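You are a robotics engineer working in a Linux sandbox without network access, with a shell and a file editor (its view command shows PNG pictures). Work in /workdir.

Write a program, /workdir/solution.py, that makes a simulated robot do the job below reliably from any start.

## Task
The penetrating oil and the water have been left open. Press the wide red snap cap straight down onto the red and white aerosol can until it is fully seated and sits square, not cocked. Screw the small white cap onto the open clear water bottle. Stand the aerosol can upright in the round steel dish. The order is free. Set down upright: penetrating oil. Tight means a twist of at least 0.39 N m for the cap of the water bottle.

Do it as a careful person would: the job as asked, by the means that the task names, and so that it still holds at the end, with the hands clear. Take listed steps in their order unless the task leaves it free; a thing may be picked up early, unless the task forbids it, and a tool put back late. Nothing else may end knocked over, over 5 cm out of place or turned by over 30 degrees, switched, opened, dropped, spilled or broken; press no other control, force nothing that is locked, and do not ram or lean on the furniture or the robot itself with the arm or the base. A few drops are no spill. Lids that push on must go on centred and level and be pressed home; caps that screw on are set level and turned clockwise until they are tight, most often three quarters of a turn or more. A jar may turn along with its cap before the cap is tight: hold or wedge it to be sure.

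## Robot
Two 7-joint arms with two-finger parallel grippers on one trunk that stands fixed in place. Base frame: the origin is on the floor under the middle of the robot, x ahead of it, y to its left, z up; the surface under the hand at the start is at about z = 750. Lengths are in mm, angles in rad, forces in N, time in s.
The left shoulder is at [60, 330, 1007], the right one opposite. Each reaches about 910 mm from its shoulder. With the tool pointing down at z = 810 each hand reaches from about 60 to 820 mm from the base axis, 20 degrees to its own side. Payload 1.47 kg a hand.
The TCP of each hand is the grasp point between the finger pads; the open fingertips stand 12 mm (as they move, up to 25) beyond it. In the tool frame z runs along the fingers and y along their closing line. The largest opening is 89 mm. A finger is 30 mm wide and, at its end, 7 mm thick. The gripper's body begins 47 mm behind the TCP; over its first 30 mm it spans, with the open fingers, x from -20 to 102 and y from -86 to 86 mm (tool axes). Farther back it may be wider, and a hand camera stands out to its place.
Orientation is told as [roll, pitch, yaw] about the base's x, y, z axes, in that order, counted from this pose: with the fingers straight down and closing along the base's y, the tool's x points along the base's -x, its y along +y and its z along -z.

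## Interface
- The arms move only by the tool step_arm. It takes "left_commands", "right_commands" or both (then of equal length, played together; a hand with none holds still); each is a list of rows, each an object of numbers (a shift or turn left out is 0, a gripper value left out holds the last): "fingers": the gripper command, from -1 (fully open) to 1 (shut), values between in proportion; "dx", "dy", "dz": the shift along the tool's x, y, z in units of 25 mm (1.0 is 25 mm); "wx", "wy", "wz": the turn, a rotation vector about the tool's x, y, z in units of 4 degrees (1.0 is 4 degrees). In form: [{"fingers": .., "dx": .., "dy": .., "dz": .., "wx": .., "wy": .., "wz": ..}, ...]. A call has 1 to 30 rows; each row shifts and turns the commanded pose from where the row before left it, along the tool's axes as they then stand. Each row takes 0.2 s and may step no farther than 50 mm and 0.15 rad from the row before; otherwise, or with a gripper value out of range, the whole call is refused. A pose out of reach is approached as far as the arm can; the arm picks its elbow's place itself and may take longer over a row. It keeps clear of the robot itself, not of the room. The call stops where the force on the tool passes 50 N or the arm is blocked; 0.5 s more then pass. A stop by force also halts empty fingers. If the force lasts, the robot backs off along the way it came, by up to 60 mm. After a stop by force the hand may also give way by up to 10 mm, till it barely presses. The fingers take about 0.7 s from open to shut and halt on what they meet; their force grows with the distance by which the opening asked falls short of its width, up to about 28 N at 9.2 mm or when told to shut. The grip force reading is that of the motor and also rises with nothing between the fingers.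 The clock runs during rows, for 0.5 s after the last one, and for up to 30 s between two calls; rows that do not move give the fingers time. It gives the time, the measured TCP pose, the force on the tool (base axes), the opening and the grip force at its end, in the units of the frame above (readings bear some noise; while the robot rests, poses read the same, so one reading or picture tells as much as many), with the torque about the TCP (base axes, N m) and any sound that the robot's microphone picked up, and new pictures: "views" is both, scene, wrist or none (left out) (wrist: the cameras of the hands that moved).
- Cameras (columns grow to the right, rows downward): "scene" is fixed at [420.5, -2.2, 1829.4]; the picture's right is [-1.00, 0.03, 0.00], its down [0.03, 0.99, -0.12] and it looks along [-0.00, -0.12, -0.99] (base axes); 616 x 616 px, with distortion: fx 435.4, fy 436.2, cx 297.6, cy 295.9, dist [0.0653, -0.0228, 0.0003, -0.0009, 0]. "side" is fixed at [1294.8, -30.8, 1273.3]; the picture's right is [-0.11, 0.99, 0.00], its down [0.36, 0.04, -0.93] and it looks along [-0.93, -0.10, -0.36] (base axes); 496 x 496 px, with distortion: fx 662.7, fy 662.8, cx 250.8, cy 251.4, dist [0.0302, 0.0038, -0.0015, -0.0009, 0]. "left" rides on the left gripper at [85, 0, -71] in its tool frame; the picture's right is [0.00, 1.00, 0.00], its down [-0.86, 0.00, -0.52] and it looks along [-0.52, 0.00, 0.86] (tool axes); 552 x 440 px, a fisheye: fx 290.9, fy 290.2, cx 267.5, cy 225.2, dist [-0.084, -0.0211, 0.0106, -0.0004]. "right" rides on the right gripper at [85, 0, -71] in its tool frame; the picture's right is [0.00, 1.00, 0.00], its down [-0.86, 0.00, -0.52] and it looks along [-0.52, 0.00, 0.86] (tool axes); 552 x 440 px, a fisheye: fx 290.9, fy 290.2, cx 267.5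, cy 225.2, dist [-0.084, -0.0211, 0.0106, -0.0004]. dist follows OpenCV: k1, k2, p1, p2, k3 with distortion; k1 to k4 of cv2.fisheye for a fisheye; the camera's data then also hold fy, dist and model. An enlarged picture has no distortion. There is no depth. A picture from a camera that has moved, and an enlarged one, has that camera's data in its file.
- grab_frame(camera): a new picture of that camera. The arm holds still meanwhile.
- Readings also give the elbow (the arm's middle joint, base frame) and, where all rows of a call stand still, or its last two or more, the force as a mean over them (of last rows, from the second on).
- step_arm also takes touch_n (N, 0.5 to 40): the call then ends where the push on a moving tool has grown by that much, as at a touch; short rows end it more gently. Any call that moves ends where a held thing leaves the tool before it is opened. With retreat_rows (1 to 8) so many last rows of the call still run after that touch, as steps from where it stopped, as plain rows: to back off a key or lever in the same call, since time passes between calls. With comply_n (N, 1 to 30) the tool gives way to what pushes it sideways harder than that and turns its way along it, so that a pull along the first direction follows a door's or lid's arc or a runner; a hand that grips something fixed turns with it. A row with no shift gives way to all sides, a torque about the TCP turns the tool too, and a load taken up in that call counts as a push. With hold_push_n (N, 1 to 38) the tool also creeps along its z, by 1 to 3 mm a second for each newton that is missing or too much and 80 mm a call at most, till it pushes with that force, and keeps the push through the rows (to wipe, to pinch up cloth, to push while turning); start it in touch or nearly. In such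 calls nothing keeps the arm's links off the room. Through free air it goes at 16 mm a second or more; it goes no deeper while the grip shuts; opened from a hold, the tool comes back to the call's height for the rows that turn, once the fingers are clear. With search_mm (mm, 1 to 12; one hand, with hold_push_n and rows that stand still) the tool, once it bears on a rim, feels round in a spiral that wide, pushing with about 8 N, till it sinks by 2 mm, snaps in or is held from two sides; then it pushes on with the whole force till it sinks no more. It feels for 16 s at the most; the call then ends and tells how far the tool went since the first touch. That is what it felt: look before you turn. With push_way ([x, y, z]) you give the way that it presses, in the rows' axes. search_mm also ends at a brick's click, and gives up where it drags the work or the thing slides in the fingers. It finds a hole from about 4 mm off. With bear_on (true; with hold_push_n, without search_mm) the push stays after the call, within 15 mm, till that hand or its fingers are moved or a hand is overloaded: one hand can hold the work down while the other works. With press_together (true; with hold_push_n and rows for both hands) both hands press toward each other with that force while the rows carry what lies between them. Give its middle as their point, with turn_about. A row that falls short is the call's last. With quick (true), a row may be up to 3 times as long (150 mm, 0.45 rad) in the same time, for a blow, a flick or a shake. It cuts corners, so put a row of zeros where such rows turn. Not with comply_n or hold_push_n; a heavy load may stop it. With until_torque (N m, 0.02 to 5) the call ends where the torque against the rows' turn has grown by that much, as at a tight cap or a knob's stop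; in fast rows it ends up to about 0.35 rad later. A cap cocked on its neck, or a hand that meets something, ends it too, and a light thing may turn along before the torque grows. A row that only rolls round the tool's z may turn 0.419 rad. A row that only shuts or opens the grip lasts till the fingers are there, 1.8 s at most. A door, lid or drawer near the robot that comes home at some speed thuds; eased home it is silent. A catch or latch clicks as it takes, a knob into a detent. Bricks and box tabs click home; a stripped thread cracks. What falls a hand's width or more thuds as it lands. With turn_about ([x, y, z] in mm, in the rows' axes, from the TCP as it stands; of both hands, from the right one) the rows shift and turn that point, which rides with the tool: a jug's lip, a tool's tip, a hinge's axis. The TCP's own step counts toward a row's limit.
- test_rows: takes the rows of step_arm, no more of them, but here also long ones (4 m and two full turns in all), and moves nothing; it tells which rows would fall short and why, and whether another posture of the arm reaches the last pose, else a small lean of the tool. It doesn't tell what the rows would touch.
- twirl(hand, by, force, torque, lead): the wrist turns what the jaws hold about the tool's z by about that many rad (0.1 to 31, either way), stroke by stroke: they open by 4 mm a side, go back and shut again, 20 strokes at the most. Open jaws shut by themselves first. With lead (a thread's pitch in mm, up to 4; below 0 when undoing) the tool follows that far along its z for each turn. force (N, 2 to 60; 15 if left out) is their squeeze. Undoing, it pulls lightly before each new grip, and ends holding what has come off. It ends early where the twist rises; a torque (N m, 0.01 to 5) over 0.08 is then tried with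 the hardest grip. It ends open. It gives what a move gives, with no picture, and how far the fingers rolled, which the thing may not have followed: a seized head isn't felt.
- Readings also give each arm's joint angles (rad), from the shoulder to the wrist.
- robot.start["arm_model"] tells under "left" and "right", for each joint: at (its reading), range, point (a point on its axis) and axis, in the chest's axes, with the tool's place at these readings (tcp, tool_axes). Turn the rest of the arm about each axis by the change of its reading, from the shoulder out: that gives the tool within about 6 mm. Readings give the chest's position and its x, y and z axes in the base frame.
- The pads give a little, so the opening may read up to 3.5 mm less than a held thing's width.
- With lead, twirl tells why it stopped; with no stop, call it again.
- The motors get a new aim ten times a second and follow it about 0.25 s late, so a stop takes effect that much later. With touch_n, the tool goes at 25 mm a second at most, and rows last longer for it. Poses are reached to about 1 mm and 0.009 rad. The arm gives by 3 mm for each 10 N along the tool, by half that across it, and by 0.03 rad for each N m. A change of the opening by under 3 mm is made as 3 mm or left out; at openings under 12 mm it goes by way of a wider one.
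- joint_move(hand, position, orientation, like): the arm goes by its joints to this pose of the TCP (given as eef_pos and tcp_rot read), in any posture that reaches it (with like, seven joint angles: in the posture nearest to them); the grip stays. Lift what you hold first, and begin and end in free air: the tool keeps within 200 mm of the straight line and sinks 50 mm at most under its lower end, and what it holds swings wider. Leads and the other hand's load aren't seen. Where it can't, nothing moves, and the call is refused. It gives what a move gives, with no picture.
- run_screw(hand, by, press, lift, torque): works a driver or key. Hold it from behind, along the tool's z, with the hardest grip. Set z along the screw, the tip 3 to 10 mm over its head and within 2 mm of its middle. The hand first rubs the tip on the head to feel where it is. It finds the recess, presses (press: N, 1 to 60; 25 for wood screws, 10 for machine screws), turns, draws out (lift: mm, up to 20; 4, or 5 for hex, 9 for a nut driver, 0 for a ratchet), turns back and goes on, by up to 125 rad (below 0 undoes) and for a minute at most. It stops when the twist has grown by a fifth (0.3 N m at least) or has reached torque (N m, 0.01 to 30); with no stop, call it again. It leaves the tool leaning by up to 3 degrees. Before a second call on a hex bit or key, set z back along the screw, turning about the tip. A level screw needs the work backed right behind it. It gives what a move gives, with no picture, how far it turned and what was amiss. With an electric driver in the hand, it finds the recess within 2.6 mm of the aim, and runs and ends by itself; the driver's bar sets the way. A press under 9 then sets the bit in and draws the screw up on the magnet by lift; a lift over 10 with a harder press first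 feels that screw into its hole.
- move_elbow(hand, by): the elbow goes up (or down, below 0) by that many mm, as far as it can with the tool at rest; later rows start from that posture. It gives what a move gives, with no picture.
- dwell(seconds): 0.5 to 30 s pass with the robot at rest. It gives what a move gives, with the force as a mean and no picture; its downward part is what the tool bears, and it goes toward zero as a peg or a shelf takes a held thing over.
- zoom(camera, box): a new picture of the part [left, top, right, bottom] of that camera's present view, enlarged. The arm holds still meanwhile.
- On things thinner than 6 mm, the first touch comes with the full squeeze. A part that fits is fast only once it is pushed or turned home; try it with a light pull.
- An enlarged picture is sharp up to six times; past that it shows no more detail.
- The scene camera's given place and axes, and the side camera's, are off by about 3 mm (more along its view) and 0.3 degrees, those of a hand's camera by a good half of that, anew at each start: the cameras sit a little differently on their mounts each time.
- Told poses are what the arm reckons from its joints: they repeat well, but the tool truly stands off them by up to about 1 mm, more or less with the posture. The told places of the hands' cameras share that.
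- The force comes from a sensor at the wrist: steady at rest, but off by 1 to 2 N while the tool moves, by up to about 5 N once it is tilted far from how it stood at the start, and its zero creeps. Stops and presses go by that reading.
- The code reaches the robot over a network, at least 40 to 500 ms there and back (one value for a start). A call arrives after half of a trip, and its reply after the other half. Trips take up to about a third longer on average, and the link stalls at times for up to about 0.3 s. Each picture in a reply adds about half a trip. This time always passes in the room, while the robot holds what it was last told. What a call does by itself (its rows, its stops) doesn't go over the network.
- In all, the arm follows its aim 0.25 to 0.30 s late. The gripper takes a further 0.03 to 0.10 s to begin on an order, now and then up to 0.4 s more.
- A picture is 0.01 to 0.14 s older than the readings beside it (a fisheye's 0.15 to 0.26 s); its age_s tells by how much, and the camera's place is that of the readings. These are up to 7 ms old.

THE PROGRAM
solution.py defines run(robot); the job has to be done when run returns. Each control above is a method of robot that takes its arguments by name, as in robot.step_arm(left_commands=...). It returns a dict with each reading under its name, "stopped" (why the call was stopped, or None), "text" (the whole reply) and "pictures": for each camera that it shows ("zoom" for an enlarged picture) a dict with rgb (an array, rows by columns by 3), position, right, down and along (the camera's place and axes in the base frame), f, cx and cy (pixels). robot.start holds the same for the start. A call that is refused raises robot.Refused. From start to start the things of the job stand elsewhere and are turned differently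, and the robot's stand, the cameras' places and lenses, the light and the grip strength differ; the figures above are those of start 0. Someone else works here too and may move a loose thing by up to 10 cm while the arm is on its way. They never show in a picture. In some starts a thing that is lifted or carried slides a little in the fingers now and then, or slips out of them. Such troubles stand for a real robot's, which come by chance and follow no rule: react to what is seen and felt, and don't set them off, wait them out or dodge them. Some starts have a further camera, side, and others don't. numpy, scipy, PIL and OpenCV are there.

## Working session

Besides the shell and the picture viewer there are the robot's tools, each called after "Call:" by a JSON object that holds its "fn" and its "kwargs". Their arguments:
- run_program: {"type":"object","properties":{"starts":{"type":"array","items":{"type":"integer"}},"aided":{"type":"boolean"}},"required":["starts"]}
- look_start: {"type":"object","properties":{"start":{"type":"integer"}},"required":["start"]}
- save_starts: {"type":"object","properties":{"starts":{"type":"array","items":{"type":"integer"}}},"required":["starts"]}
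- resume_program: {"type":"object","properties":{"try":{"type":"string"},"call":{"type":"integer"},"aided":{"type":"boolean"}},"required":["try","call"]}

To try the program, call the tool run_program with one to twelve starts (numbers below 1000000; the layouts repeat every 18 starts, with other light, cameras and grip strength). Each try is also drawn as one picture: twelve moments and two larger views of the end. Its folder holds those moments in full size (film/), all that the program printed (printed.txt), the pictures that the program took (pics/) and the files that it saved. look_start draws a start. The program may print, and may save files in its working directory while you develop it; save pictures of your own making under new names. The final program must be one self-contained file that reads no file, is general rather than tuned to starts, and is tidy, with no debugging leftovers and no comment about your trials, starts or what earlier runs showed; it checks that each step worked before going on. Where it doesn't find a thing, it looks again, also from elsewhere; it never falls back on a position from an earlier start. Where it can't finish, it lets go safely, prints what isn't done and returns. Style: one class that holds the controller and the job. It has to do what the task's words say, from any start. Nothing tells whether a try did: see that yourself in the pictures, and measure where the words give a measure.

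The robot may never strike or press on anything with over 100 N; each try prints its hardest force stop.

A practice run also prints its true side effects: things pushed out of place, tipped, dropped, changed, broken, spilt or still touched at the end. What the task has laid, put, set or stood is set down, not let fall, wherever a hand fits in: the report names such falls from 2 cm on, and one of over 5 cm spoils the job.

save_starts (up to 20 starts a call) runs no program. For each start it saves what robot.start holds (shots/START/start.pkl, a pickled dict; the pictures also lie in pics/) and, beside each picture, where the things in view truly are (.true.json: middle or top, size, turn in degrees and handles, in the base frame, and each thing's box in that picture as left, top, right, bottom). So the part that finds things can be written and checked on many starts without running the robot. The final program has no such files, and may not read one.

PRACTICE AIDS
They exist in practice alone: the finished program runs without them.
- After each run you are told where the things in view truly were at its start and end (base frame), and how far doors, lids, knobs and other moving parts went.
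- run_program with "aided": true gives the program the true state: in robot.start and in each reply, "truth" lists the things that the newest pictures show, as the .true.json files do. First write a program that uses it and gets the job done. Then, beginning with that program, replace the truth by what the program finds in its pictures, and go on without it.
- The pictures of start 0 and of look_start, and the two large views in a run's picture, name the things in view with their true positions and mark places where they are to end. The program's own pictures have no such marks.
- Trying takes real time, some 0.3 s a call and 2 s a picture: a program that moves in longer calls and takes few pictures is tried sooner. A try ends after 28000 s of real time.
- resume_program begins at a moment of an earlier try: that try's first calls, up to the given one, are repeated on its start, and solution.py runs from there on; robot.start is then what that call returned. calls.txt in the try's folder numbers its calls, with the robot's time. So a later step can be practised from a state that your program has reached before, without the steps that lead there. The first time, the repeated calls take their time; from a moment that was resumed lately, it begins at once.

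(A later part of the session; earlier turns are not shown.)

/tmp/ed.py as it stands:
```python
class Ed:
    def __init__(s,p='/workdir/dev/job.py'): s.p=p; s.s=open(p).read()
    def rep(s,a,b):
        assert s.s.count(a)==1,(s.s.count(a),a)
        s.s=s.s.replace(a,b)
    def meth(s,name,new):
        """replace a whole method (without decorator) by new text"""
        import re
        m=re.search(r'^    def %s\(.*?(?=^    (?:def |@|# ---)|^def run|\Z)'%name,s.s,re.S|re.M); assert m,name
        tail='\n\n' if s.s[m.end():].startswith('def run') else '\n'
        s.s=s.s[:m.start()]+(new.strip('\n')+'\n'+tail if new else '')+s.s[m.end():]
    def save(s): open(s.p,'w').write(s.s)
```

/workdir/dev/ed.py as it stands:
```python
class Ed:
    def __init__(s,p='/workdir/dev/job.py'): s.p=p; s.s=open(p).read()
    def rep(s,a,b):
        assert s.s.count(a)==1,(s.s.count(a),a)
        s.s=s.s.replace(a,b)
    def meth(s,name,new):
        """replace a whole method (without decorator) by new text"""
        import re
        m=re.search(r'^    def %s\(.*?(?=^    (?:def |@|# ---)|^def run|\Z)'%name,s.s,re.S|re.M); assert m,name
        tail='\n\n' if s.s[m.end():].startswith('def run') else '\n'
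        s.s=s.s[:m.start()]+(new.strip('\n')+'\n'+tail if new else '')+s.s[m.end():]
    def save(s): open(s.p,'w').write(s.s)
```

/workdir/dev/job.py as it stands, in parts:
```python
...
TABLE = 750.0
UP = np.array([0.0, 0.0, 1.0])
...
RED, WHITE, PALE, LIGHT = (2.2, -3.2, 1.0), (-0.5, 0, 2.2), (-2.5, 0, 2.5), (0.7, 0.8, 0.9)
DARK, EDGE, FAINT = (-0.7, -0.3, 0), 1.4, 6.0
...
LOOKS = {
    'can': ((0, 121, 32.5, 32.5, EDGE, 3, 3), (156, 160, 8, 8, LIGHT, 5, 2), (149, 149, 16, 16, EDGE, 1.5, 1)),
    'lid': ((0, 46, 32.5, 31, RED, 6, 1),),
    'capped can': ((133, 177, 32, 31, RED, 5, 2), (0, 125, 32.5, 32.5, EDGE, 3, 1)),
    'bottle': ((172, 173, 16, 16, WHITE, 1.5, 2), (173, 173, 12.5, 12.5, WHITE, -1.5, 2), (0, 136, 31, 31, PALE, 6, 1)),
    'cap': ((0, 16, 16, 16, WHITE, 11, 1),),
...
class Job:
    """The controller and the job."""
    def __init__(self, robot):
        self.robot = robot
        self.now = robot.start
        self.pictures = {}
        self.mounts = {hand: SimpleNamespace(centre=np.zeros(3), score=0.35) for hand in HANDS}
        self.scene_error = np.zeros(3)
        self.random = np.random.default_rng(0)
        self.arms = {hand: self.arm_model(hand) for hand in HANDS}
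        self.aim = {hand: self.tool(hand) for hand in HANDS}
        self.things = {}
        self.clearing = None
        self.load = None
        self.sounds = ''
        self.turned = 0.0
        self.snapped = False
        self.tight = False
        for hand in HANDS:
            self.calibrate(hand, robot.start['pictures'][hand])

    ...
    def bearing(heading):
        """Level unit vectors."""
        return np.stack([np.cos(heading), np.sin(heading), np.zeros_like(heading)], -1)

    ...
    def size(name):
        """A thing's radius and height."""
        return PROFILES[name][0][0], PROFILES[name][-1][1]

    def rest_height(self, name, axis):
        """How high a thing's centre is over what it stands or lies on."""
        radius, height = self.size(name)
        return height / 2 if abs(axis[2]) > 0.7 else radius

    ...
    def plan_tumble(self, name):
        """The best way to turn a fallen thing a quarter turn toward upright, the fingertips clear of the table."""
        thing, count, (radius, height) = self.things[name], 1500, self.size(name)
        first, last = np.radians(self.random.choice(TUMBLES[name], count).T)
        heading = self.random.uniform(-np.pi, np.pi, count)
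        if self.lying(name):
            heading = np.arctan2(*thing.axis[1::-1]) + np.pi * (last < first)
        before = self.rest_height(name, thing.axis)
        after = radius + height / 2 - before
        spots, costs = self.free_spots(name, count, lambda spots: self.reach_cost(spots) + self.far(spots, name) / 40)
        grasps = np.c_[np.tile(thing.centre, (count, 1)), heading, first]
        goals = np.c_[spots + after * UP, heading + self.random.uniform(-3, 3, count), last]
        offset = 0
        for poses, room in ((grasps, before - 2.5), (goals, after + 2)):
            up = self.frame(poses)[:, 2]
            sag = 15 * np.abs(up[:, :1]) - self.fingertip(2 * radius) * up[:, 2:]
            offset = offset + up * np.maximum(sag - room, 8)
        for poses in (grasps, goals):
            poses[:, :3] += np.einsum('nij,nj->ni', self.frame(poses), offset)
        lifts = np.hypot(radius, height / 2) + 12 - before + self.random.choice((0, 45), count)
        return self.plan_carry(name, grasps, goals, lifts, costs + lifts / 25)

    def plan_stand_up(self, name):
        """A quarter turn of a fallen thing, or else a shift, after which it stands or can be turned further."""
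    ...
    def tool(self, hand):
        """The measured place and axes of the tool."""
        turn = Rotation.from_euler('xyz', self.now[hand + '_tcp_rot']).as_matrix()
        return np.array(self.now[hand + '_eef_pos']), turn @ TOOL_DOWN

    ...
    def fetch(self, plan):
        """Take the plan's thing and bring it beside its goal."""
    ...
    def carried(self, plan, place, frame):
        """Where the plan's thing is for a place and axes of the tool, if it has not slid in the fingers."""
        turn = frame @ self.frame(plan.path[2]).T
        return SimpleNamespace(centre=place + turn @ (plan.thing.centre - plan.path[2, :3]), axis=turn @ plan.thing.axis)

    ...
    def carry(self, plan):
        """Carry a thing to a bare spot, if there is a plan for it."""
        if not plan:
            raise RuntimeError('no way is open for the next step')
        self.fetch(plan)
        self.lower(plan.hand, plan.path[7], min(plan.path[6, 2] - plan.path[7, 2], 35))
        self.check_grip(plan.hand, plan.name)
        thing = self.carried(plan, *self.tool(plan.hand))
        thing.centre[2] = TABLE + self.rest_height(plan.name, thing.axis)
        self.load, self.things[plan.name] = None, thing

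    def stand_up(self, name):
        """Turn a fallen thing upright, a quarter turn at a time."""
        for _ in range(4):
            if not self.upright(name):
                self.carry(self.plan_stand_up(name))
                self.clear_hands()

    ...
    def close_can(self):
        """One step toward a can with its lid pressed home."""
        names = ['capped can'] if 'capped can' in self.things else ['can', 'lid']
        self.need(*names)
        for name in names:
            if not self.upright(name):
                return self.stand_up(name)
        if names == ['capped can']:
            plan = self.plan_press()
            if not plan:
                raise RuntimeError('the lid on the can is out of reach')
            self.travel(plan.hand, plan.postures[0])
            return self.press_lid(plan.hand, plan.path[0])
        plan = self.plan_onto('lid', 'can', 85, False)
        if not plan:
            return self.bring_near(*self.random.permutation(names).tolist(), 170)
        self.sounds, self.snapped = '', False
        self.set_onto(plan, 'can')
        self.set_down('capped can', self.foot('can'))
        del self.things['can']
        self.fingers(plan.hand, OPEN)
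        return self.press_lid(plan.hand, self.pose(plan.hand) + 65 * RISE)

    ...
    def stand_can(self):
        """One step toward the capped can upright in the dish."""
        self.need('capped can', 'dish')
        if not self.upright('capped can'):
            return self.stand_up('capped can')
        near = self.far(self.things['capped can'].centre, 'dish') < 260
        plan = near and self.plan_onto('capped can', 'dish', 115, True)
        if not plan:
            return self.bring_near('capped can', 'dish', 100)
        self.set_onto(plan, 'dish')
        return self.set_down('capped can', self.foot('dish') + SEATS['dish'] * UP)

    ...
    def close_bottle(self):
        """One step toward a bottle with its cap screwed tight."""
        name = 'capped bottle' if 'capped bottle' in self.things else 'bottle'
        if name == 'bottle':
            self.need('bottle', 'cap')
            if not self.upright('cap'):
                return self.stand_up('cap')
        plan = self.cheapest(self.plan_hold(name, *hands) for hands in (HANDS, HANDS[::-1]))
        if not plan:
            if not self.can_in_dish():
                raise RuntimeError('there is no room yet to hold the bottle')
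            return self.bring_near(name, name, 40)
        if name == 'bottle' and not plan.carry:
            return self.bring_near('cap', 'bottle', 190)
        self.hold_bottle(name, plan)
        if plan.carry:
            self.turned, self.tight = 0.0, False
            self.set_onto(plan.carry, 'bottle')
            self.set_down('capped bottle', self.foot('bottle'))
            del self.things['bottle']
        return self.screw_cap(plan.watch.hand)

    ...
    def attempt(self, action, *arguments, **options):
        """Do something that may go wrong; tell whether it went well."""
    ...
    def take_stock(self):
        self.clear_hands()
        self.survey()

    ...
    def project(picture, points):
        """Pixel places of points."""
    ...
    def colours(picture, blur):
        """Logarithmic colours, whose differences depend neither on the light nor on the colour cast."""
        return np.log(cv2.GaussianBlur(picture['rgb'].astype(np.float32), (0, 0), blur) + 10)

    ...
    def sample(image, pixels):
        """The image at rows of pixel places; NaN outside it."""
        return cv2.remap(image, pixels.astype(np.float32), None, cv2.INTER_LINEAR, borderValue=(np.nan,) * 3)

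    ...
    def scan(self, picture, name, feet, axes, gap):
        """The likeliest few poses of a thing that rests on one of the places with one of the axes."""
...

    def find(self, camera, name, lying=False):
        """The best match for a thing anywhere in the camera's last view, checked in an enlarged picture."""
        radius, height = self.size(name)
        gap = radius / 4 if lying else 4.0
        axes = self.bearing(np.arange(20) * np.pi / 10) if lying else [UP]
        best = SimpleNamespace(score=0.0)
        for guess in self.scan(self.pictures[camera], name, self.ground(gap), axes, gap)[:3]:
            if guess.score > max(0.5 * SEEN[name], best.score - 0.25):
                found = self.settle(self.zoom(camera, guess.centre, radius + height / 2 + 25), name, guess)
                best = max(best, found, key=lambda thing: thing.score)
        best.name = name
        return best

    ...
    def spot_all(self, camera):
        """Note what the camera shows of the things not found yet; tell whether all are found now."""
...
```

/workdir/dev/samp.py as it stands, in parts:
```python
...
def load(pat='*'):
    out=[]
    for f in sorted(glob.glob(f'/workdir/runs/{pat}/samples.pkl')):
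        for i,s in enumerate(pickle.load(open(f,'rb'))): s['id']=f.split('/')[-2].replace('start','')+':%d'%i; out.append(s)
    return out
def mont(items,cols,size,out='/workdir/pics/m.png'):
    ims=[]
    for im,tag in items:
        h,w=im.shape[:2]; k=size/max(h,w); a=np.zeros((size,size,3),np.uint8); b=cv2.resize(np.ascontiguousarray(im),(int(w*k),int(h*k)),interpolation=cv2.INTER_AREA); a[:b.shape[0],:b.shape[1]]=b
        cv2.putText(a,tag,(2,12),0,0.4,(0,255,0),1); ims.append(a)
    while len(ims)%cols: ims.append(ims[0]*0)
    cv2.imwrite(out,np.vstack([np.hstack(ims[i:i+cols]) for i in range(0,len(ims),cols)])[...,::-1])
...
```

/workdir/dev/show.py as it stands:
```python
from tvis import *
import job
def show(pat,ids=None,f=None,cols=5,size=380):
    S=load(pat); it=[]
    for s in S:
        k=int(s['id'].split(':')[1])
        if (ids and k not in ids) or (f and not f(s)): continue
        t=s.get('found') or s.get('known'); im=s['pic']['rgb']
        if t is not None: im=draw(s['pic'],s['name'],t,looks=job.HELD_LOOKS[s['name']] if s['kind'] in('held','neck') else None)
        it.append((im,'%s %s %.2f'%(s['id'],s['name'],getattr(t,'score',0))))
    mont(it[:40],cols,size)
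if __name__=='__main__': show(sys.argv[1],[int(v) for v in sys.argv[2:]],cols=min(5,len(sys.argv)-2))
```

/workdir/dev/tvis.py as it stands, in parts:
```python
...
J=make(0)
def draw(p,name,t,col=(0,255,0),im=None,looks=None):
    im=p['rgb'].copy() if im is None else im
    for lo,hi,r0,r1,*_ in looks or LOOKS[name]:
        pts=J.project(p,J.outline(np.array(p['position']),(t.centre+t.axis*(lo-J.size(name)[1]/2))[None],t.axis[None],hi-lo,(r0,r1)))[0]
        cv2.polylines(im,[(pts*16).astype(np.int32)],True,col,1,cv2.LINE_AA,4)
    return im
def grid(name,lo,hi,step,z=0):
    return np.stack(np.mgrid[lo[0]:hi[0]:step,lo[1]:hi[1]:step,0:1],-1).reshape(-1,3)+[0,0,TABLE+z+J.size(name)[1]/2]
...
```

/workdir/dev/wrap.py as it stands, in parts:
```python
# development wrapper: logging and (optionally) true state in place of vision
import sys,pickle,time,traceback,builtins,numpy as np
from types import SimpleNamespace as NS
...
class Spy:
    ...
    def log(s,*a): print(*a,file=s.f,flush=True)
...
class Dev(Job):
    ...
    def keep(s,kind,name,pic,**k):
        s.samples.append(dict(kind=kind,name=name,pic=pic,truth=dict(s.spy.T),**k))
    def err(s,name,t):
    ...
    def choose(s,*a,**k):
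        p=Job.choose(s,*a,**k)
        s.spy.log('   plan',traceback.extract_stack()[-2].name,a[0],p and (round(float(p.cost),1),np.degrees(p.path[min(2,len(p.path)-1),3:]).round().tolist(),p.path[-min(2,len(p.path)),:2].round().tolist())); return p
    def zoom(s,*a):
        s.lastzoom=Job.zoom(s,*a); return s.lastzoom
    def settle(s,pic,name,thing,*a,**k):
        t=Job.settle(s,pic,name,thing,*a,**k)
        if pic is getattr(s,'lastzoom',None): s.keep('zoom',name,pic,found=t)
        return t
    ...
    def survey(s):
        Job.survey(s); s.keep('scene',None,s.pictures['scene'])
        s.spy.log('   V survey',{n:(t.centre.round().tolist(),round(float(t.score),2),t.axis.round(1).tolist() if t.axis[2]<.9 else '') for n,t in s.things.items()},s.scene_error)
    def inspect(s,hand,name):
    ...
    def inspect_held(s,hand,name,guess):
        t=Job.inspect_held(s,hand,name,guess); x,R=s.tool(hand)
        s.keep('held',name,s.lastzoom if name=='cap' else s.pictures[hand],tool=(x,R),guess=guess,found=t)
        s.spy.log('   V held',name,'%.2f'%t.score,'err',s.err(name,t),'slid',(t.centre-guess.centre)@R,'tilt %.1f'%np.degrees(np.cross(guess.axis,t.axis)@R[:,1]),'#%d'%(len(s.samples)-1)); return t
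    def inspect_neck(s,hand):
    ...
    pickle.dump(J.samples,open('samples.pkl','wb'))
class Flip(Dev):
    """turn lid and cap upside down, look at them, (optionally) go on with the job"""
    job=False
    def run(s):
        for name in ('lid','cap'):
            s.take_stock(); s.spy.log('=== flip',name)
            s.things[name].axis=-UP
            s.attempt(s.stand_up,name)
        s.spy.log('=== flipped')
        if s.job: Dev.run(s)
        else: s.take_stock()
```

View /workdir/pics/m.png

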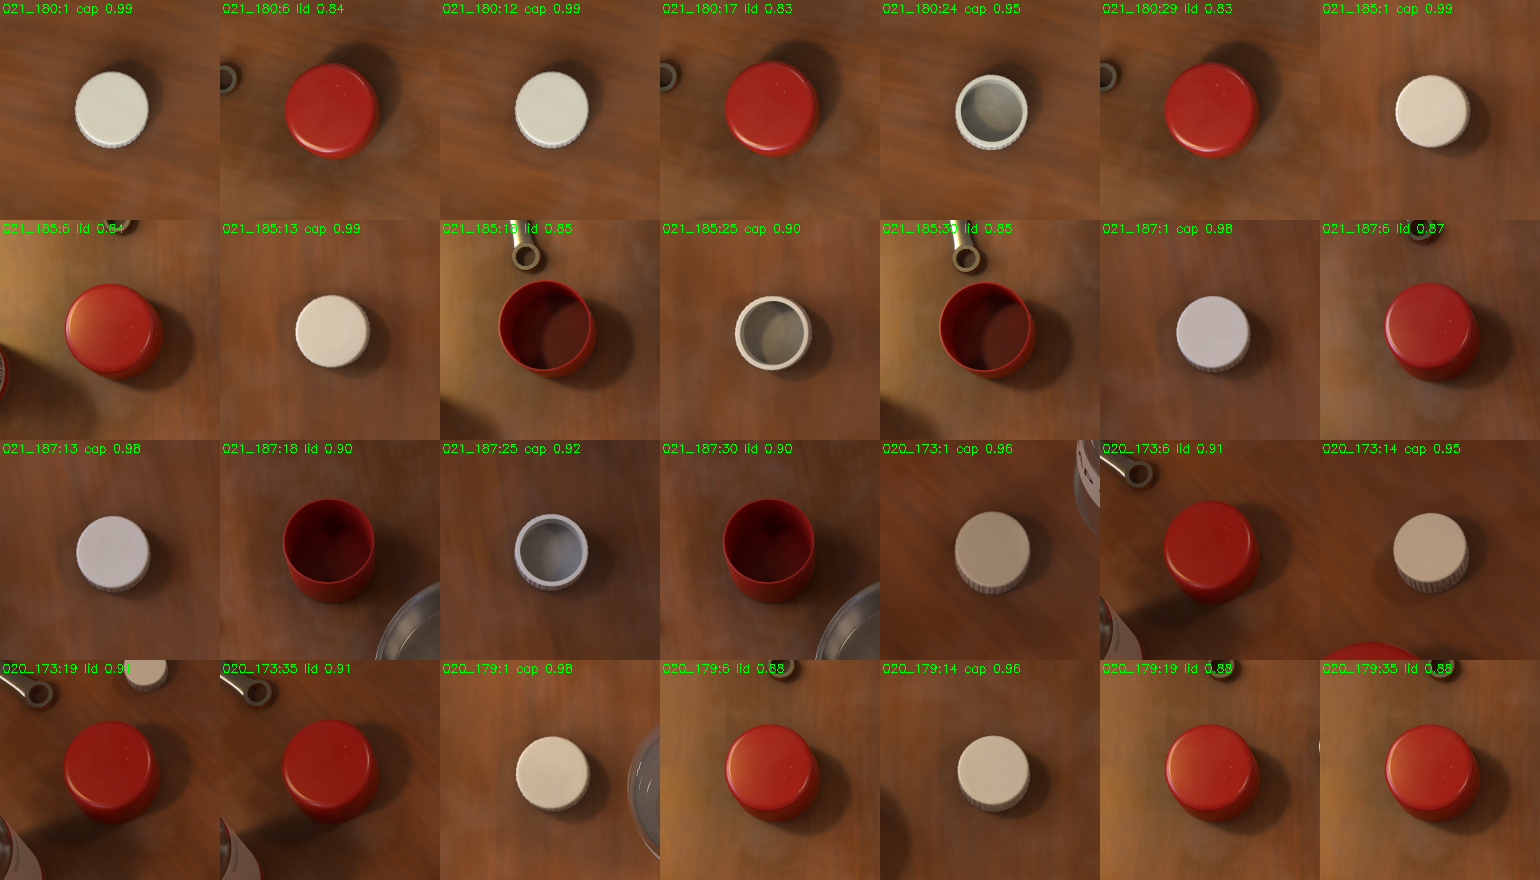

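```bash
cd /workdir/dev; cat > /tmp/t.py <<'E'
import sys; sys.path.insert(0,'/workdir/dev')
from show import *
def hollow(self,picture,name,thing):
    radius, height = self.size(name)
    spokes = self.bearing(np.arange(24) * np.pi / 12)
    points = thing.centre + height/2*UP + np.multiply.outer(radius * np.array([0.65, 0.88, 0.92, 0.96, 1.0]), spokes)
    red = self.sample(self.colours(picture, 1.0), self.project(picture, points))[..., 0]
    return np.median(red[1:].max(0) - red[0])
R={}
for s in load():
    n=s['name']
    if n not in('lid','cap'): continue
    s['pic']['position']=np.array(s['pic']['position'])
    if s['kind'] in('scenezoom','handzoom') and n in s['truth'] and s['truth'][n]['centre'][2]<780:
        s['found']=J.settle(s['pic'],n,NS(centre=np.array(s['truth'][n]['centre']),axis=UP),20)
    if s['kind'] in('zoom','scenezoom','hand','handzoom') and s.get('found') and s['found'].score>0.65 and s['found'].axis[2]>.9:
        R.setdefault((s['kind'],n),[]).append((round(float(hollow(J,s['pic'],n,s['found'])),2),s['id']))
for k,v in R.items(): v.sort(); print(k,len(v),v[0],v[-7:])
# inspect scores for the lid
S=[s for s in load() if s['kind']=='hand' and s['name']=='lid']
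for L in (((0, 46, 32.5, 31, RED, 6, 1),),((0, 46, 32.5, 31, RED, 6, 3),(0, 46, 32.5, 31, EDGE, 3, 1)),((0, 46, 32.5, 31, RED, 3, 1),),((0, 46, 32.5, 31, RED, 3, 2),(0, 46, 32.5, 31, EDGE, 3, 1))):
    job.LOOKS['lid']=L; o=[];no=[]
    for s in S:
        k=s.get('found') or s['known']; s['pic']['position']=np.array(s['pic']['position'])
        if abs(k.axis[2])<.7: continue
        g=grid('lid',k.centre-61,k.centre+61,4.); g[:,2]=TABLE
        f=J.scan(s['pic'],'lid',g,[UP],4); o.append(f[0].score)
        for d in ((130,0,0),(0,130,0),(0,-130,0)):
            f=J.scan(s['pic'],'lid',g+d,[UP],4); no.append(f[0].score if f else 0)
    print(L,np.sort(o)[:4],np.median(o),'false',np.sort(no)[-4:])
E
python3 /tmp/t.py
```

```text
('scenezoom', 'lid') 9 (-0.07, '017_159:1') [(-0.05, '017_152:5'), (-0.04, '016_23:2'), (-0.04, '017_146:1'), (-0.04, '017_150:1'), (-0.04, '017_161:3'), (-0.03, '017_157:5'), (-0.02, '017_155:2')]
('scenezoom', 'cap') 9 (0.0, '016_23:4') [(0.0, '017_146:5'), (-0.0, '017_150:5'), (0.0, '017_152:3'), (-0.0, '017_157:4'), (-0.0, '017_159:5'), (0.0, '017_161:2'), (0.02, '017_155:5')]
('zoom', 'cap') 33 (-0.13, '020_166:272') [(0.01, '020_166:193'), (0.01, '020_166:37'), (0.01, '020_166:76'), (0.01, '021_187:1'), (0.64, '021_180:24'), (0.81, '021_187:25'), (0.92, '021_185:25')]
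('zoom', 'lid') 23 (-0.1, '019_162:21') [(-0.02, '020_173:35'), (-0.01, '021_180:29'), (-0.0, '021_180:17'), (0.04, '021_187:18'), (0.71, '021_187:30'), (0.8, '021_185:30'), (0.84, '021_185:18')]
('hand', 'cap') 7 (-0.04, '019_163:13') [(-0.04, '019_163:13'), (-0.04, '020_163:13'), (-0.02, '019_162:12'), (-0.02, '020_173:26'), (-0.02, '020_179:12'), (-0.02, '020_179:26'), (0.0, '020_173:12')]
('hand', 'lid') 6 (-0.08, '020_163:28') [(-0.08, '020_163:28'), (-0.03, '020_163:43'), (-0.03, '020_166:48'), (-0.02, '020_179:41'), (-0.01, '020_173:41'), (0.01, '019_162:26')]Traceback (most recent call last):
  File "/tmp/t.py", line 24, in <module>
    k=s.get('found') or s['known']; s['pic']['position']=np.array(s['pic']['position'])
                        ~^^^^^^^^^
KeyError: 'known'
```

```bash
cd /workdir/dev; cat > /tmp/t.py <<'E'
import sys; sys.path.insert(0,'/workdir/dev')
from show import *
def hollow(self,picture,name,thing,band):
    radius, height = self.size(name)
    spokes = self.bearing(np.arange(24) * np.pi / 12)
    points = thing.centre + height/2*UP + np.multiply.outer(radius * np.r_[0.6, band], spokes)
    red = self.sample(self.colours(picture, 1.0), self.project(picture, points))[..., 0]
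    return np.median(red[1:].max(0) - red[0])
S=[]
for s in load():
    n=s['name']
    if n not in('lid','cap'): continue
    s['pic']['position']=np.array(s['pic']['position'])
    if s['kind'] in('scenezoom','handzoom') and n in s['truth'] and s['truth'][n]['centre'][2]<780:
        s['found']=J.settle(s['pic'],n,NS(centre=np.array(s['truth'][n]['centre']),axis=UP),20)
    if s['kind'] in('zoom','scenezoom','hand','handzoom') and s.get('found') and s['found'].score>0.65 and s['found'].axis[2]>.9: S.append(s)
for band in (np.linspace(.85,1.05,11),np.linspace(.8,1.1,16)):
  for n in('lid','cap'):
    v=sorted((round(float(hollow(J,s['pic'],n,s['found'],band)),2),s['id']) for s in S if s['name']==n); print(n,v[-7:])
# inspect scores for the lid
S=[s for s in load() if s['kind']=='hand' and s['name']=='lid' and 'found' in s]
for L in (((0, 46, 32.5, 31, RED, 6, 1),),((0, 46, 32.5, 31, RED, 6, 3),(0, 46, 32.5, 31, EDGE, 3, 1)),((0, 46, 32.5, 31, RED, 3, 1),),((0, 46, 32.5, 31, RED, 3, 2),(0, 46, 32.5, 31, EDGE, 3, 1))):
    job.LOOKS['lid']=L; o=[];no=[]
    for s in S:
        k=s.get('found') or s['known']; s['pic']['position']=np.array(s['pic']['position'])
        if abs(k.axis[2])<.7: continue
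        g=grid('lid',k.centre-61,k.centre+61,4.); g[:,2]=TABLE
        f=J.scan(s['pic'],'lid',g,[UP],4); o.append(f[0].score)
        for d in ((130,0,0),(0,130,0),(0,-130,0)):
            f=J.scan(s['pic'],'lid',g+d,[UP],4); no.append(f[0].score if f else 0)
    print(L,np.sort(o)[:4],np.median(o),'false',np.sort(no)[-4:])
E
python3 /tmp/t.py
```

```text
lid [(0.02, '020_166:48'), (0.03, '020_173:41'), (0.04, '019_162:26'), (0.11, '021_187:18'), (0.88, '021_187:30'), (0.91, '021_185:18'), (0.95, '021_185:30')]
cap [(0.01, '020_173:12'), (0.01, '020_179:14'), (0.02, '017_155:5'), (0.02, '020_166:37'), (0.58, '021_180:24'), (0.77, '021_187:25'), (0.84, '021_185:25')]
lid [(0.02, '021_180:29'), (0.04, '019_162:26'), (0.04, '020_173:41'), (0.11, '021_187:18'), (0.84, '021_187:30'), (0.92, '021_185:18'), (0.95, '021_185:30')]
cap [(0.02, '017_155:5'), (0.02, '020_166:294'), (0.02, '020_166:37'), (nan, '020_166:56'), (0.59, '021_180:24'), (0.77, '021_187:25'), (0.84, '021_185:25')]
((0, 46, 32.5, 31, (2.2, -3.2, 1.0), 6, 1),) [0.59 0.73 0.83 0.85] 0.85893327 false [0.24 0.28 0.37 0.49]
((0, 46, 32.5, 31, (2.2, -3.2, 1.0), 6, 3), (0, 46, 32.5, 31, 1.4, 3, 1)) [0.62 0.71 0.8  0.82] 0.8209479 false [0.26 0.3  0.33 0.51]
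((0, 46, 32.5, 31, (2.2, -3.2, 1.0), 3, 1),) [0.63 0.76 0.81 0.82] 0.8495073 false [0.28 0.33 0.36 0.42]
((0, 46, 32.5, 31, (2.2, -3.2, 1.0), 3, 2), (0, 46, 32.5, 31, 1.4, 3, 1)) [0.66 0.72 0.77 0.78] 0.80054426 false [0.36 0.38 0.39 0.5 ]
```

```bash
cd /workdir/dev; python3 show.py '021_start187' 18 30
```

```text
(no output)
```

View /workdir/pics/m.png

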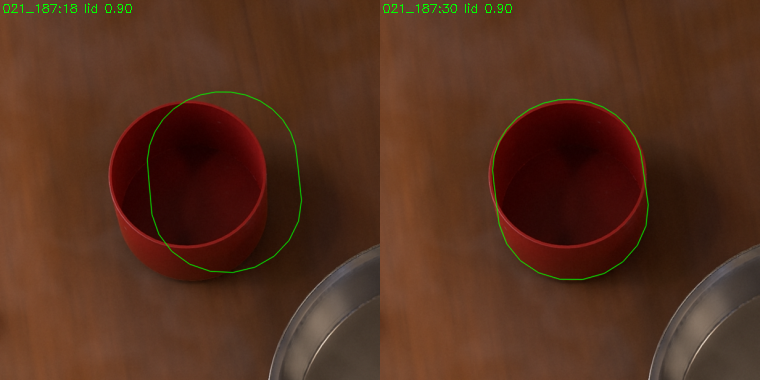

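```bash
cd /workdir/dev; cat > /tmp/e.py <<'E'
import sys; sys.path.insert(0,'/workdir/dev')
from ed import Ed
e=Ed()
e.rep("'lid': ((0, 46, 32.5, 31, RED, 6, 1),),","'lid': ((0, 46, 32.5, 31, RED, 4, 1),),")
e.meth('stand_up','')
e.s=e.s.replace("return self.stand_up(name)","return self.carry(self.plan_stand_up(name))").replace("return self.stand_up('capped can')","return self.carry(self.plan_stand_up('capped can'))").replace("return self.stand_up('cap')","return self.carry(self.plan_stand_up('cap'))")
e.rep("(goals, after + 2))","(goals, after - 1.5))")
e.rep("(grasps, before - 2.5)","(grasps, before - 2)")
e.rep('''        thing = self.carried(plan, *self.tool(plan.hand))
        thing.centre[2] = TABLE + self.rest_height(plan.name, thing.axis)
        self.load, self.things[plan.name] = None, thing
''','''        self.load, self.things[plan.name] = None, self.carried(plan, *self.tool(plan.hand))
''')
e.rep("        self.things = {}\n        self.clearing = None","        self.things, self.earlier = {}, {}\n        self.clearing = None")
e.rep('''        self.things = {}
        complete = self.spot_all('scene')''','''        self.things, self.earlier = {}, self.things
        complete = self.spot_all('scene')''')
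e.rep('''                found = self.settle(self.zoom(camera, guess.centre, radius + height / 2 + 25), name, guess)
''','''                picture = self.zoom(camera, guess.centre, radius + height / 2 + 25)
                found = self.settle(picture, name, guess)
                if name in ('cap', 'lid') and self.reversed(picture, name, found):
                    found.axis = -found.axis
''')
e.rep('''    def find(self, camera''','''    def reversed(self, picture, name, thing):
        """Whether a cap or lid points the other way: upside down, it shows a lit rim round a dark hollow."""
        if abs(thing.axis[2]) < 0.7:
            return name in self.earlier and thing.axis @ self.earlier[name].axis < 0
        radius, height = self.size(name)
        spokes = self.bearing(np.arange(24) * np.pi / 12)
        rings = np.multiply.outer(radius * np.r_[0.6, 0.85:1.06:0.02], spokes)
        red = self.sample(self.colours(picture, 1.0), self.project(picture, thing.centre + height / 2 * UP + rings))[..., 0]
        return np.median(np.nan_to_num(red[1:].max(0) - red[0])) > 0.3

    def find(self, camera''')
e.save()
e=Ed('/workdir/dev/wrap.py')
e.s=e.s[:e.s.index('class Flip')]+'''class Flip(Dev):
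    """turn things upside down, then (optionally) go on with the job"""
    job=True; names=('lid','cap')
    def run(s):
        for name in s.names:
            s.spy.log('=== flip',name)
            for k in range(5):
                s.take_stock(); t=s.things[name]
                if t.axis[2]<-.9: break
                if k==0 or t.axis[2]>.9: t.axis=-t.axis
                if not s.attempt(lambda: s.carry(s.plan_stand_up(name))) and k: continue
        s.spy.log('=== flipped')
        if s.job: Dev.run(s)
'''
e.rep("s.spy.log('   plan',traceback.extract_stack()[-2].name,a[0],p and (round(float(p.cost),1),np.degrees(p.path[min(2,len(p.path)-1),3:]).round().tolist(),p.path[-min(2,len(p.path)),:2].round().tolist())); return p",
 "return p\n    def fetch(s,p):\n        s.spy.log('   V fetch',p.name,p.hand,'%.1f'%p.cost,np.degrees(p.path[2,3:]).round(),'>',np.degrees(p.path[7,3:]).round(),p.path[2,:2].round(),'>',p.path[7,:2].round(),'lift %d'%(p.path[4,2]-p.path[2,2])); Job.fetch(s,p)")
e.rep("{n:(t.centre.round().tolist(),round(float(t.score),2),t.axis.round(1).tolist() if t.axis[2]<.9 else '') for n,t in s.things.items()},s.scene_error)",
 "' '.join('%s(%d,%d)%.2f%s'%(n,*t.centre[:2],t.score,t.axis.round(1).tolist() if t.axis[2]<.9 else '') for n,t in s.things.items()))")
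e.rep("'tilt %.1f'%np.degrees(np.cross(guess.axis,t.axis)@R[:,1]),","")
e.rep("s.samples.append(dict(kind=kind,name=name,pic=pic,truth=dict(s.spy.T),**k))","s.samples.append(dict(kind=kind,name=name,pic=pic,truth=dict(s.spy.T),**copy.deepcopy(k)))")
e.rep("import sys,pickle,","import sys,copy,pickle,")
e.save()
E
python3 /tmp/e.py; cd ..; cat > dev/rep.sh <<'E'
#!/bin/bash
# rep.sh RUN [pattern] : compact report of a run
for d in /workdir/runs/$1*; do echo "== $(basename $d)"; grep -h "${2:-!!\|V neck\|V held\|V stroke\|Error\|thud\|posture off}" $d/log.txt | sed 's/^ *V //; s/mount \[[^]]*\]//; s/  */ /g' | cut -c1-${W:-150}; done
E
python3 -c "import sys; sys.path.insert(0,'dev'); import wrap"
```

```text
(no output)
```

Call:
{"fn": "run_program", "kwargs": {"starts": [198,188], "aided": true}}

```text
start 198: the program ran to its end; ended at 775 s after 470 calls; force stops 0; side effects: none; picture: runs/022_start198/film.png
truly, at the start (base frame, mm): penetrating oil can middle [791.0, -176.0, 831.0], turned 106.0 degrees; bottle of water middle [397.0, 17.0, 844.0], turned 19.0 degrees; nipple dish top [392.0, -219.0, 764.0], turned -41.0 degrees; steel parts dish middle [392.0, -219.0, 771.0], turned -41.0 degrees
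truly, at the end (base frame, mm): penetrating oil can middle [392.0, -218.0, 845.0], turned 103.0 degrees; bottle of water middle [396.0, 18.0, 844.0], turned 18.0 degrees; nipple dish top [392.0, -219.0, 764.0], turned -41.0 degrees; lid middle [392.0, -218.0, 917.0], turned -81.0 degrees
truly, parts that move: spoke 4 anticlockwise of the valve hole turns from 0 (shut) to 25 (open) degrees: -0 at the start, -0 to -0 on the way, -0 at the end; spoke 2 anticlockwise of the valve hole turns from 0 (shut) to 25 (open) degrees: -0 at the start, -0 to -0 on the way, -0 at the end; spoke 3 anticlockwise of the valve hole turns from 0 (shut) to 25 (open) degrees: -0 at the start, -0 to -0 on the way, -0 at the end; spoke 5 anticlockwise of the valve hole turns from 0 (shut) to 25 (open) degrees: 0 at the start, 0 to 0 on the way, 0 at the end; spoke 6 anticlockwise of the valve hole turns from 0 (shut) to 25 (open) degrees: -0 at the start, -0 to -0 on the way, -0 at the end; kitchen scale tare button slides from 0 (shut) to 2 (open) mm: -0 at the start, -0 to -0 on the way, -0 at the end; degreaser spray trigger turns from 0 (shut) to 20 (open) degrees: -0 at the start, -0 to -0 on the way, -0 at the end; spoke 9 anticlockwise of the valve hole turns from 0 (shut) to 25 (open) degrees: 0 at the start, 0 to 0 on the way, 0 at the end
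[114] the right hand does not hold the lid
[114] the right hand does not hold the lid

start 188: the program ran to its end; ended at 77 s after 50 calls; force stops 0; side effects: none; picture: runs/022_start188/film.png
truly, at the start (base frame, mm): penetrating oil can middle [774.0, 21.0, 831.0], turned -49.0 degrees; bottle of water middle [416.0, 151.0, 844.0], turned 93.0 degrees; nipple dish top [333.0, -133.0, 764.0], turned 59.0 degrees; steel parts dish middle [333.0, -133.0, 771.0], turned 59.0 degrees; spoke nipple middle [619.0, 350.0, 875.0], turned 34.0 degrees; lid middle [520.0, -40.0, 773.0], turned -90.0 degrees; spoke nipple middle [648.0, 331.0, 870.0], turned 22.0 degrees; cap of the water bottle middle [460.0, 80.0, 758.0], turned -90.0 degrees; spoke nipple middle [680.0, 318.0, 863.0], turned 40.0 degrees; spanner middle [535.0, -200.0, 754.0], turned -78.0 degrees; spoke 6 anticlockwise of the valve hole middle [656.0, 409.0, 867.0], turned to -0.0 degrees (shut 0.0, open 25.0); spoke 8 anticlockwise of the valve hole middle [669.0, 399.0, 868.0], turned to 0.0 degrees (shut 0.0, open 25.0); spoke nipple middle [715.0, 313.0, 854.0], turned 21.0 degrees; spoke 7 anticlockwise of the valve hole middle [665.0, 392.0, 842.0], turned to 0.0 degrees (shut 0.0, open 25.0); spoke 9 anticlockwise of the valve hole middle [678.0, 384.0, 836.0], turned to 0.0 degrees (shut 0.0, open 25.0); spoke 4 anticlockwise of the valve hole middle [628.0, 467.0, 867.0], turned to -0.0 degrees (shut 0.0, open 25.0)
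truly, at the end (base frame, mm): penetrating oil can middle [774.0, 21.0, 831.0], turned -49.0 degrees; bottle of water middle [416.0, 151.0, 844.0], turned 93.0 degrees; nipple dish top [333.0, -133.0, 764.0], turned 59.0 degrees; spoke 4 anticlockwise of the valve hole middle [628.0, 467.0, 867.0], turned to -0.0 degrees (shut 0.0, open 25.0); spoke 2 anticlockwise of the valve hole middle [627.0, 483.0, 862.0], turned to -0.0 degrees (shut 0.0, open 25.0); spoke 3 anticlockwise of the valve hole middle [621.0, 458.0, 842.0], turned to -0.0 degrees (shut 0.0, open 25.0); spoke 5 anticlockwise of the valve hole middle [624.0, 442.0, 842.0], turned to 0.0 degrees (shut 0.0, open 25.0); spoke nipple middle [619.0, 350.0, 875.0], turned 34.0 degrees; kitchen scale tare button middle [544.0, -475.0, 769.0], slid to -0.0 (shut 0.0, open 2.0); spoke 1 anticlockwise of the valve hole middle [633.0, 519.0, 825.0], turned to -0.0 degrees (shut 0.0, open 25.0)
truly, parts that move: spoke 6 anticlockwise of the valve hole turns from 0 (shut) to 25 (open) degrees: -0 at the start, -0 to -0 on the way, -0 at the end; spoke 8 anticlockwise of the valve hole turns from 0 (shut) to 25 (open) degrees: 0 at the start, 0 to 0 on the way, 0 at the end; spoke 7 anticlockwise of the valve hole turns from 0 (shut) to 25 (open) degrees: 0 at the start, 0 to 0 on the way, 0 at the end; spoke 9 anticlockwise of the valve hole turns from 0 (shut) to 25 (open) degrees: 0 at the start, 0 to 0 on the way, 0 at the end; spoke 4 anticlockwise of the valve hole turns from 0 (shut) to 25 (open) degrees: -0 at the start, -0 to -0 on the way, -0 at the end; spoke 3 anticlockwise of the valve hole turns from 0 (shut) to 25 (open) degrees: -0 at the start, -0 to -0 on the way, -0 at the end; spoke 2 anticlockwise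 of the valve hole turns from 0 (shut) to 25 (open) degrees: -0 at the start, -0 to -0 on the way, -0 at the end; spoke 1 anticlockwise of the valve hole turns from 0 (shut) to 25 (open) degrees: -0 at the start, -0 to -0 on the way, -0 at the end
Traceback (most recent call last):
  File "/workdir/dev/wrap.py", line 78, in go
    try: J=cls(spy); J.run()
                     ~~~~~^^
  File "/workdir/dev/wrap.py", line 89, in run
    s.take_stock(); t=s.things[name]
                      ~~~~~~~~^^^^^^
KeyError: 'lid'
```

```bash
cd /workdir; W=190 dev/rep.sh 022 '!!\|V fetch\|V survey\|===\|V stroke\|V held\|V inspect.*\(lid\|cap \)\|thud' | sed 's/dish([-0-9,]*)[0-9.]* //' | cut -c1-130; grep "V find" runs/022_start188/log.txt | tail -12; grep "~" runs/022_start188/log.txt
```

```text
== 022_start188
=== flip lid
survey cap(456,82)0.94 bottle(413,153)0.76 lid(516,-38)0.82 can(772,21)0.70
fetch lid right 6.5 [-15. 57.] > [ -6. -33.] [508. -36.] > [516. -26.] lift 29
inspect right lid 0.77 err [-0.2, -0.4, -0.2] miss [ 3.7 -1.9 0. ] #11
survey cap(460,80)0.94 bottle(417,151)0.76 capped can(443,-11)0.66[1.0, -0.2, 0.0]
== 022_start198
=== flip lid
survey cap(565,-24)0.97 bottle(401,13)0.81 lid(625,-144)0.80 can(799,-182)0.63
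fetch lid right 6.4 [142. -33.] > [63. 57.] [ 619. -139.] > [ 570. -125.] lift 29
inspect right lid 0.69 err [-1.5, 0.9, -0.2] miss [-7. 5.26 0. ] #11
survey cap(558,-18)0.97 bottle(394,18)0.81 lid(572,-112)0.88[0.5, 0.9, -0.0] can(792,-177)0.63
fetch lid right 6.6 [ 62. -33.] > [79. 57.] [ 576. -105.] > [ 578. -126.] lift 19
inspect right lid 0.82 err [0.0, 1.7, 0.0] miss [1.96 0.06 0. ] #27
!! the right hand does not hold the lid
!! the right hand does not hold the lid
survey cap(560,-18)0.97 bottle(396,18)0.81 lid(582,-120)0.86[-0.0, -0.0, -1.0] can(794,-176)0.62
=== flip cap
survey cap(560,-18)0.97 bottle(396,18)0.81 lid(583,-120)0.86[-0.0, -0.0, -1.0] can(794,-176)0.63
fetch cap left 8.8 [-103. 57.] > [-113. -33.] [563. -5.] > [538. 50.] lift 21
inspect left cap 0.97 err [0.2, -1.0, 0.0] miss [ 0. -2.26 0. ] #50
survey cap(548,64)0.98[0.4, 0.9, -0.0] bottle(396,16)0.81 lid(583,-122)0.86[-0.0, -0.0, -1.0] can(794,-179)0.63
fetch cap left 4.4 [248. 57.] > [272. -33.] [557. 85.] > [541. 99.] lift 13
inspect left cap 0.89 err [0.9, -1.2, 0.0] miss [ 0.36 -0.76 0. ] #65
survey cap(542,111)0.95[-0.0, -0.0, -1.0] bottle(396,16)0.81 lid(583,-123)0.85[-0.0, -0.0, -1.0] can(794,-179)0.63
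=== flipped
survey cap(542,111)0.94[-0.0, -0.0, -1.0] bottle(396,16)0.81 lid(583,-123)0.86[-0.0, -0.0, -1.0] can(794,-179)0.63
fetch cap left 3.8 [-66. -33.] > [-87. 57.] [547. 101.] > [531. 142.] lift 21
inspect left cap 0.75 err [0.7, 0.0, 0.0] miss [0.36 0.7 0. ] #88
survey cap(535,120)0.97[0.0, -1.0, -0.0] bottle(397,16)0.81 lid(583,-122)0.86[-0.0, -0.0, -1.0] can(795,-179)0.63
fetch cap left 3.1 [-87. -33.] > [-90. 57.] [537. 100.] > [545. 125.] lift 13
inspect left cap 0.94 err [0.2, -0.7, 0.0] miss [ 0.36 -0.66 0. ] #103
survey cap(547,105)0.98 bottle(397,16)0.81 lid(584,-123)0.86[-0.0, -0.0, -1.0] can(795,-179)0.63
fetch cap right 6.2 [18. 0.] > [16. 0.] [546. 107.] > [396. 18.] lift 208
inspect right cap 0.89 err [0.3, -0.1, 0.0] miss [ 0.36 -1.24 0. ] #116
held cap 0.92 err [-0.7, -0.4, 0.8] slid [-0.66 -0. 0.12] #118
held cap 0.95 err [-1.0, -0.6, -0.8] slid [-0.74 0.36 1.1 ] #119
stroke 160 deg 0.00
stroke 255 deg 0.57
survey capped bottle(394,17)0.80 lid(582,-122)0.86[-0.0, -0.0, -1.0] can(794,-179)0.63
fetch lid right 4.6 [71. 57.] > [ 79. -33.] [ 580. -130.] > [ 563. -153.] lift 29
inspect right lid 0.97 err [-0.2, 0.6, -0.2] miss [-0.9 3.46 0. ] #130
survey capped bottle(394,21)0.80 lid(552,-152)0.92[-0.2, -1.0, 0.0] can(793,-176)0.63
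fetch lid right 6.7 [-102. -33.] > [-24. 57.] [ 551. -161.] > [ 573. -168.] lift 19
inspect right lid 0.83 err [-1.1, 1.8, 0.0] miss [-0.48 -0.54 0. ] #145
survey capped bottle(393,20)0.80 lid(583,-171)0.80 can(792,-176)0.63
fetch lid right 4.3 [-33. 35.] > [-28. 35.] [ 584. -172.] > [ 793. -176.] lift 181
inspect right lid 0.89 err [0.1, -0.6, -0.2] miss [ 1.2 -1.74 0. ] #156
held lid 0.87 err [0.9, -1.4, 0.2] slid [1.04 0.72 2.6 ] #158
held lid 0.94 err [2.2, -1.2, 3.9] slid [ 3.64 -0.36 -2. ] #159
survey capped bottle(391,21)0.80 capped can(786,-171)0.67
fetch capped can right 8.0 [-21. 65.] > [-23. 65.] [ 780. -169.] > [ 532. -158.] lift 18
survey capped bottle(393,17)0.80 capped can(541,-165)0.74
fetch capped can right 3.8 [154. 0.] > [154. 0.] [ 542. -165.] > [ 390. -220.] lift 62
held capped can 0.55 err [-0.4, 0.3, 2.5] slid [-3.8 0.36 3.76] #180
held capped can 0.49 err [-1.2, 0.4, 3.8] slid [-2.6 0.36 2.92] #181
survey capped bottle(395,19)0.80 capped can(392,-216)0.71
   V find scene bottle  0.76 [414. 153. 844.] [-2.4, 2.2, 0.0]
   V find scene lid  0.82 [516. -38. 773.] [-3.9, 1.5, -0.2]
   V find scene capped can  0.42 [471. -40. 838.] [-302.7, -61.1, 7.0]
   V find scene can  0.70 [772.  21. 830.] [-1.7, 0.4, -0.5]
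   V find scene dish  0.77 [ 333. -133.  771.] [0.1, 0.5, 0.0]
   V find scene cap  0.94 [461.  81. 758.] [0.7, 0.7, 0.0]
   V find scene capped bottle  0.50 [411.  67. 846.] [-4.9, -83.6, 2.0]
   V find scene bottle  0.76 [417. 151. 844.] [1.5, 0.3, 0.0]
   V find scene lid  0.53 [515. -22. 773.] [4.8, -0.2, -10.2]
   V find scene capped can  0.40 [473. -23. 838.] [-300.8, -43.8, 7.0]
   V find scene lid lying 0.53 [511. -22. 783.] [0.6, 0.4, 0.0]
   V find scene capped can lying 0.66 [444. -12. 783.] [-330.0, -32.6, -48.0]
        ~ lid [521, -40, 773] 0 -90
        ~ lid [511, -26, 802] 90 -96
        ~ lid [510, -26, 783] 90 -96
        ~ lid [510, -24, 782] 90 -96
        ~ lid [510, -22, 783] 90 -96
                     ~~~~~^^
                      ~~~~~~~~^^^^^^
```

```bash
cd /workdir; grep -B8 -m1 "does not hold" runs/022_start198/log.txt | cut -c1-150; cd dev; cat > /tmp/t.py <<'E'
import sys; sys.path.insert(0,'/workdir/dev')
from show import *
it=[]
for s in load('022*'):
    if s['kind']=='zoom' and (abs(s['found'].axis[2])<.7 and s['found'].score>.5 or '188' in s['id'] and s['name']=='lid'):
        t=s['found']; it.append((draw(s['pic'],s['name'],t),'%s %s %.2f'%(s['id'],s['name'],getattr(t,'score',0))))
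print(len(it)); mont(it[:15],5,300)
E
python3 /tmp/t.py
```

```text
   V inspect right lid 0.82 err [0.0, 1.7, 0.0] miss [1.96 0.06 0.  ] mount [ 0.73 -1.82 -2.06] #27
62 [101.8] fetch/move/step r [578.5, -103.9, 871.0] F [0.0, -0.3, 0.3] Mz -0.02 w 88.8 0.0  
63 [105.7] creep/move/step r [578.8, -103.9, 791.2] F [0.0, -0.1, 0.3] Mz -0.01 w 88.8 0.0  
64 [107.6] grip/fingers/step r [578.9, -103.4, 792.2] F [-0.5, -0.1, 3.3] Mz -0.02 w 59.2 24.0  
65 [111.4] fetch/move/step r [581.0, -124.2, 810.7] F [-0.3, -0.3, -0.2] Mz -0.03 w 58.8 23.2  
        ~ lid [583, -115, 799] 179 142
66 [114.2] lower/move/step r [581.0, -124.6, 786.3] F [-0.3, -0.3, 0.4] Mz -0.03 w 57.5 24.6 stopped in row 10 (right hand): the force on the tool cha
        ~ lid [583, -120, 773] 180 135
!! the right hand does not hold the lid
16
```

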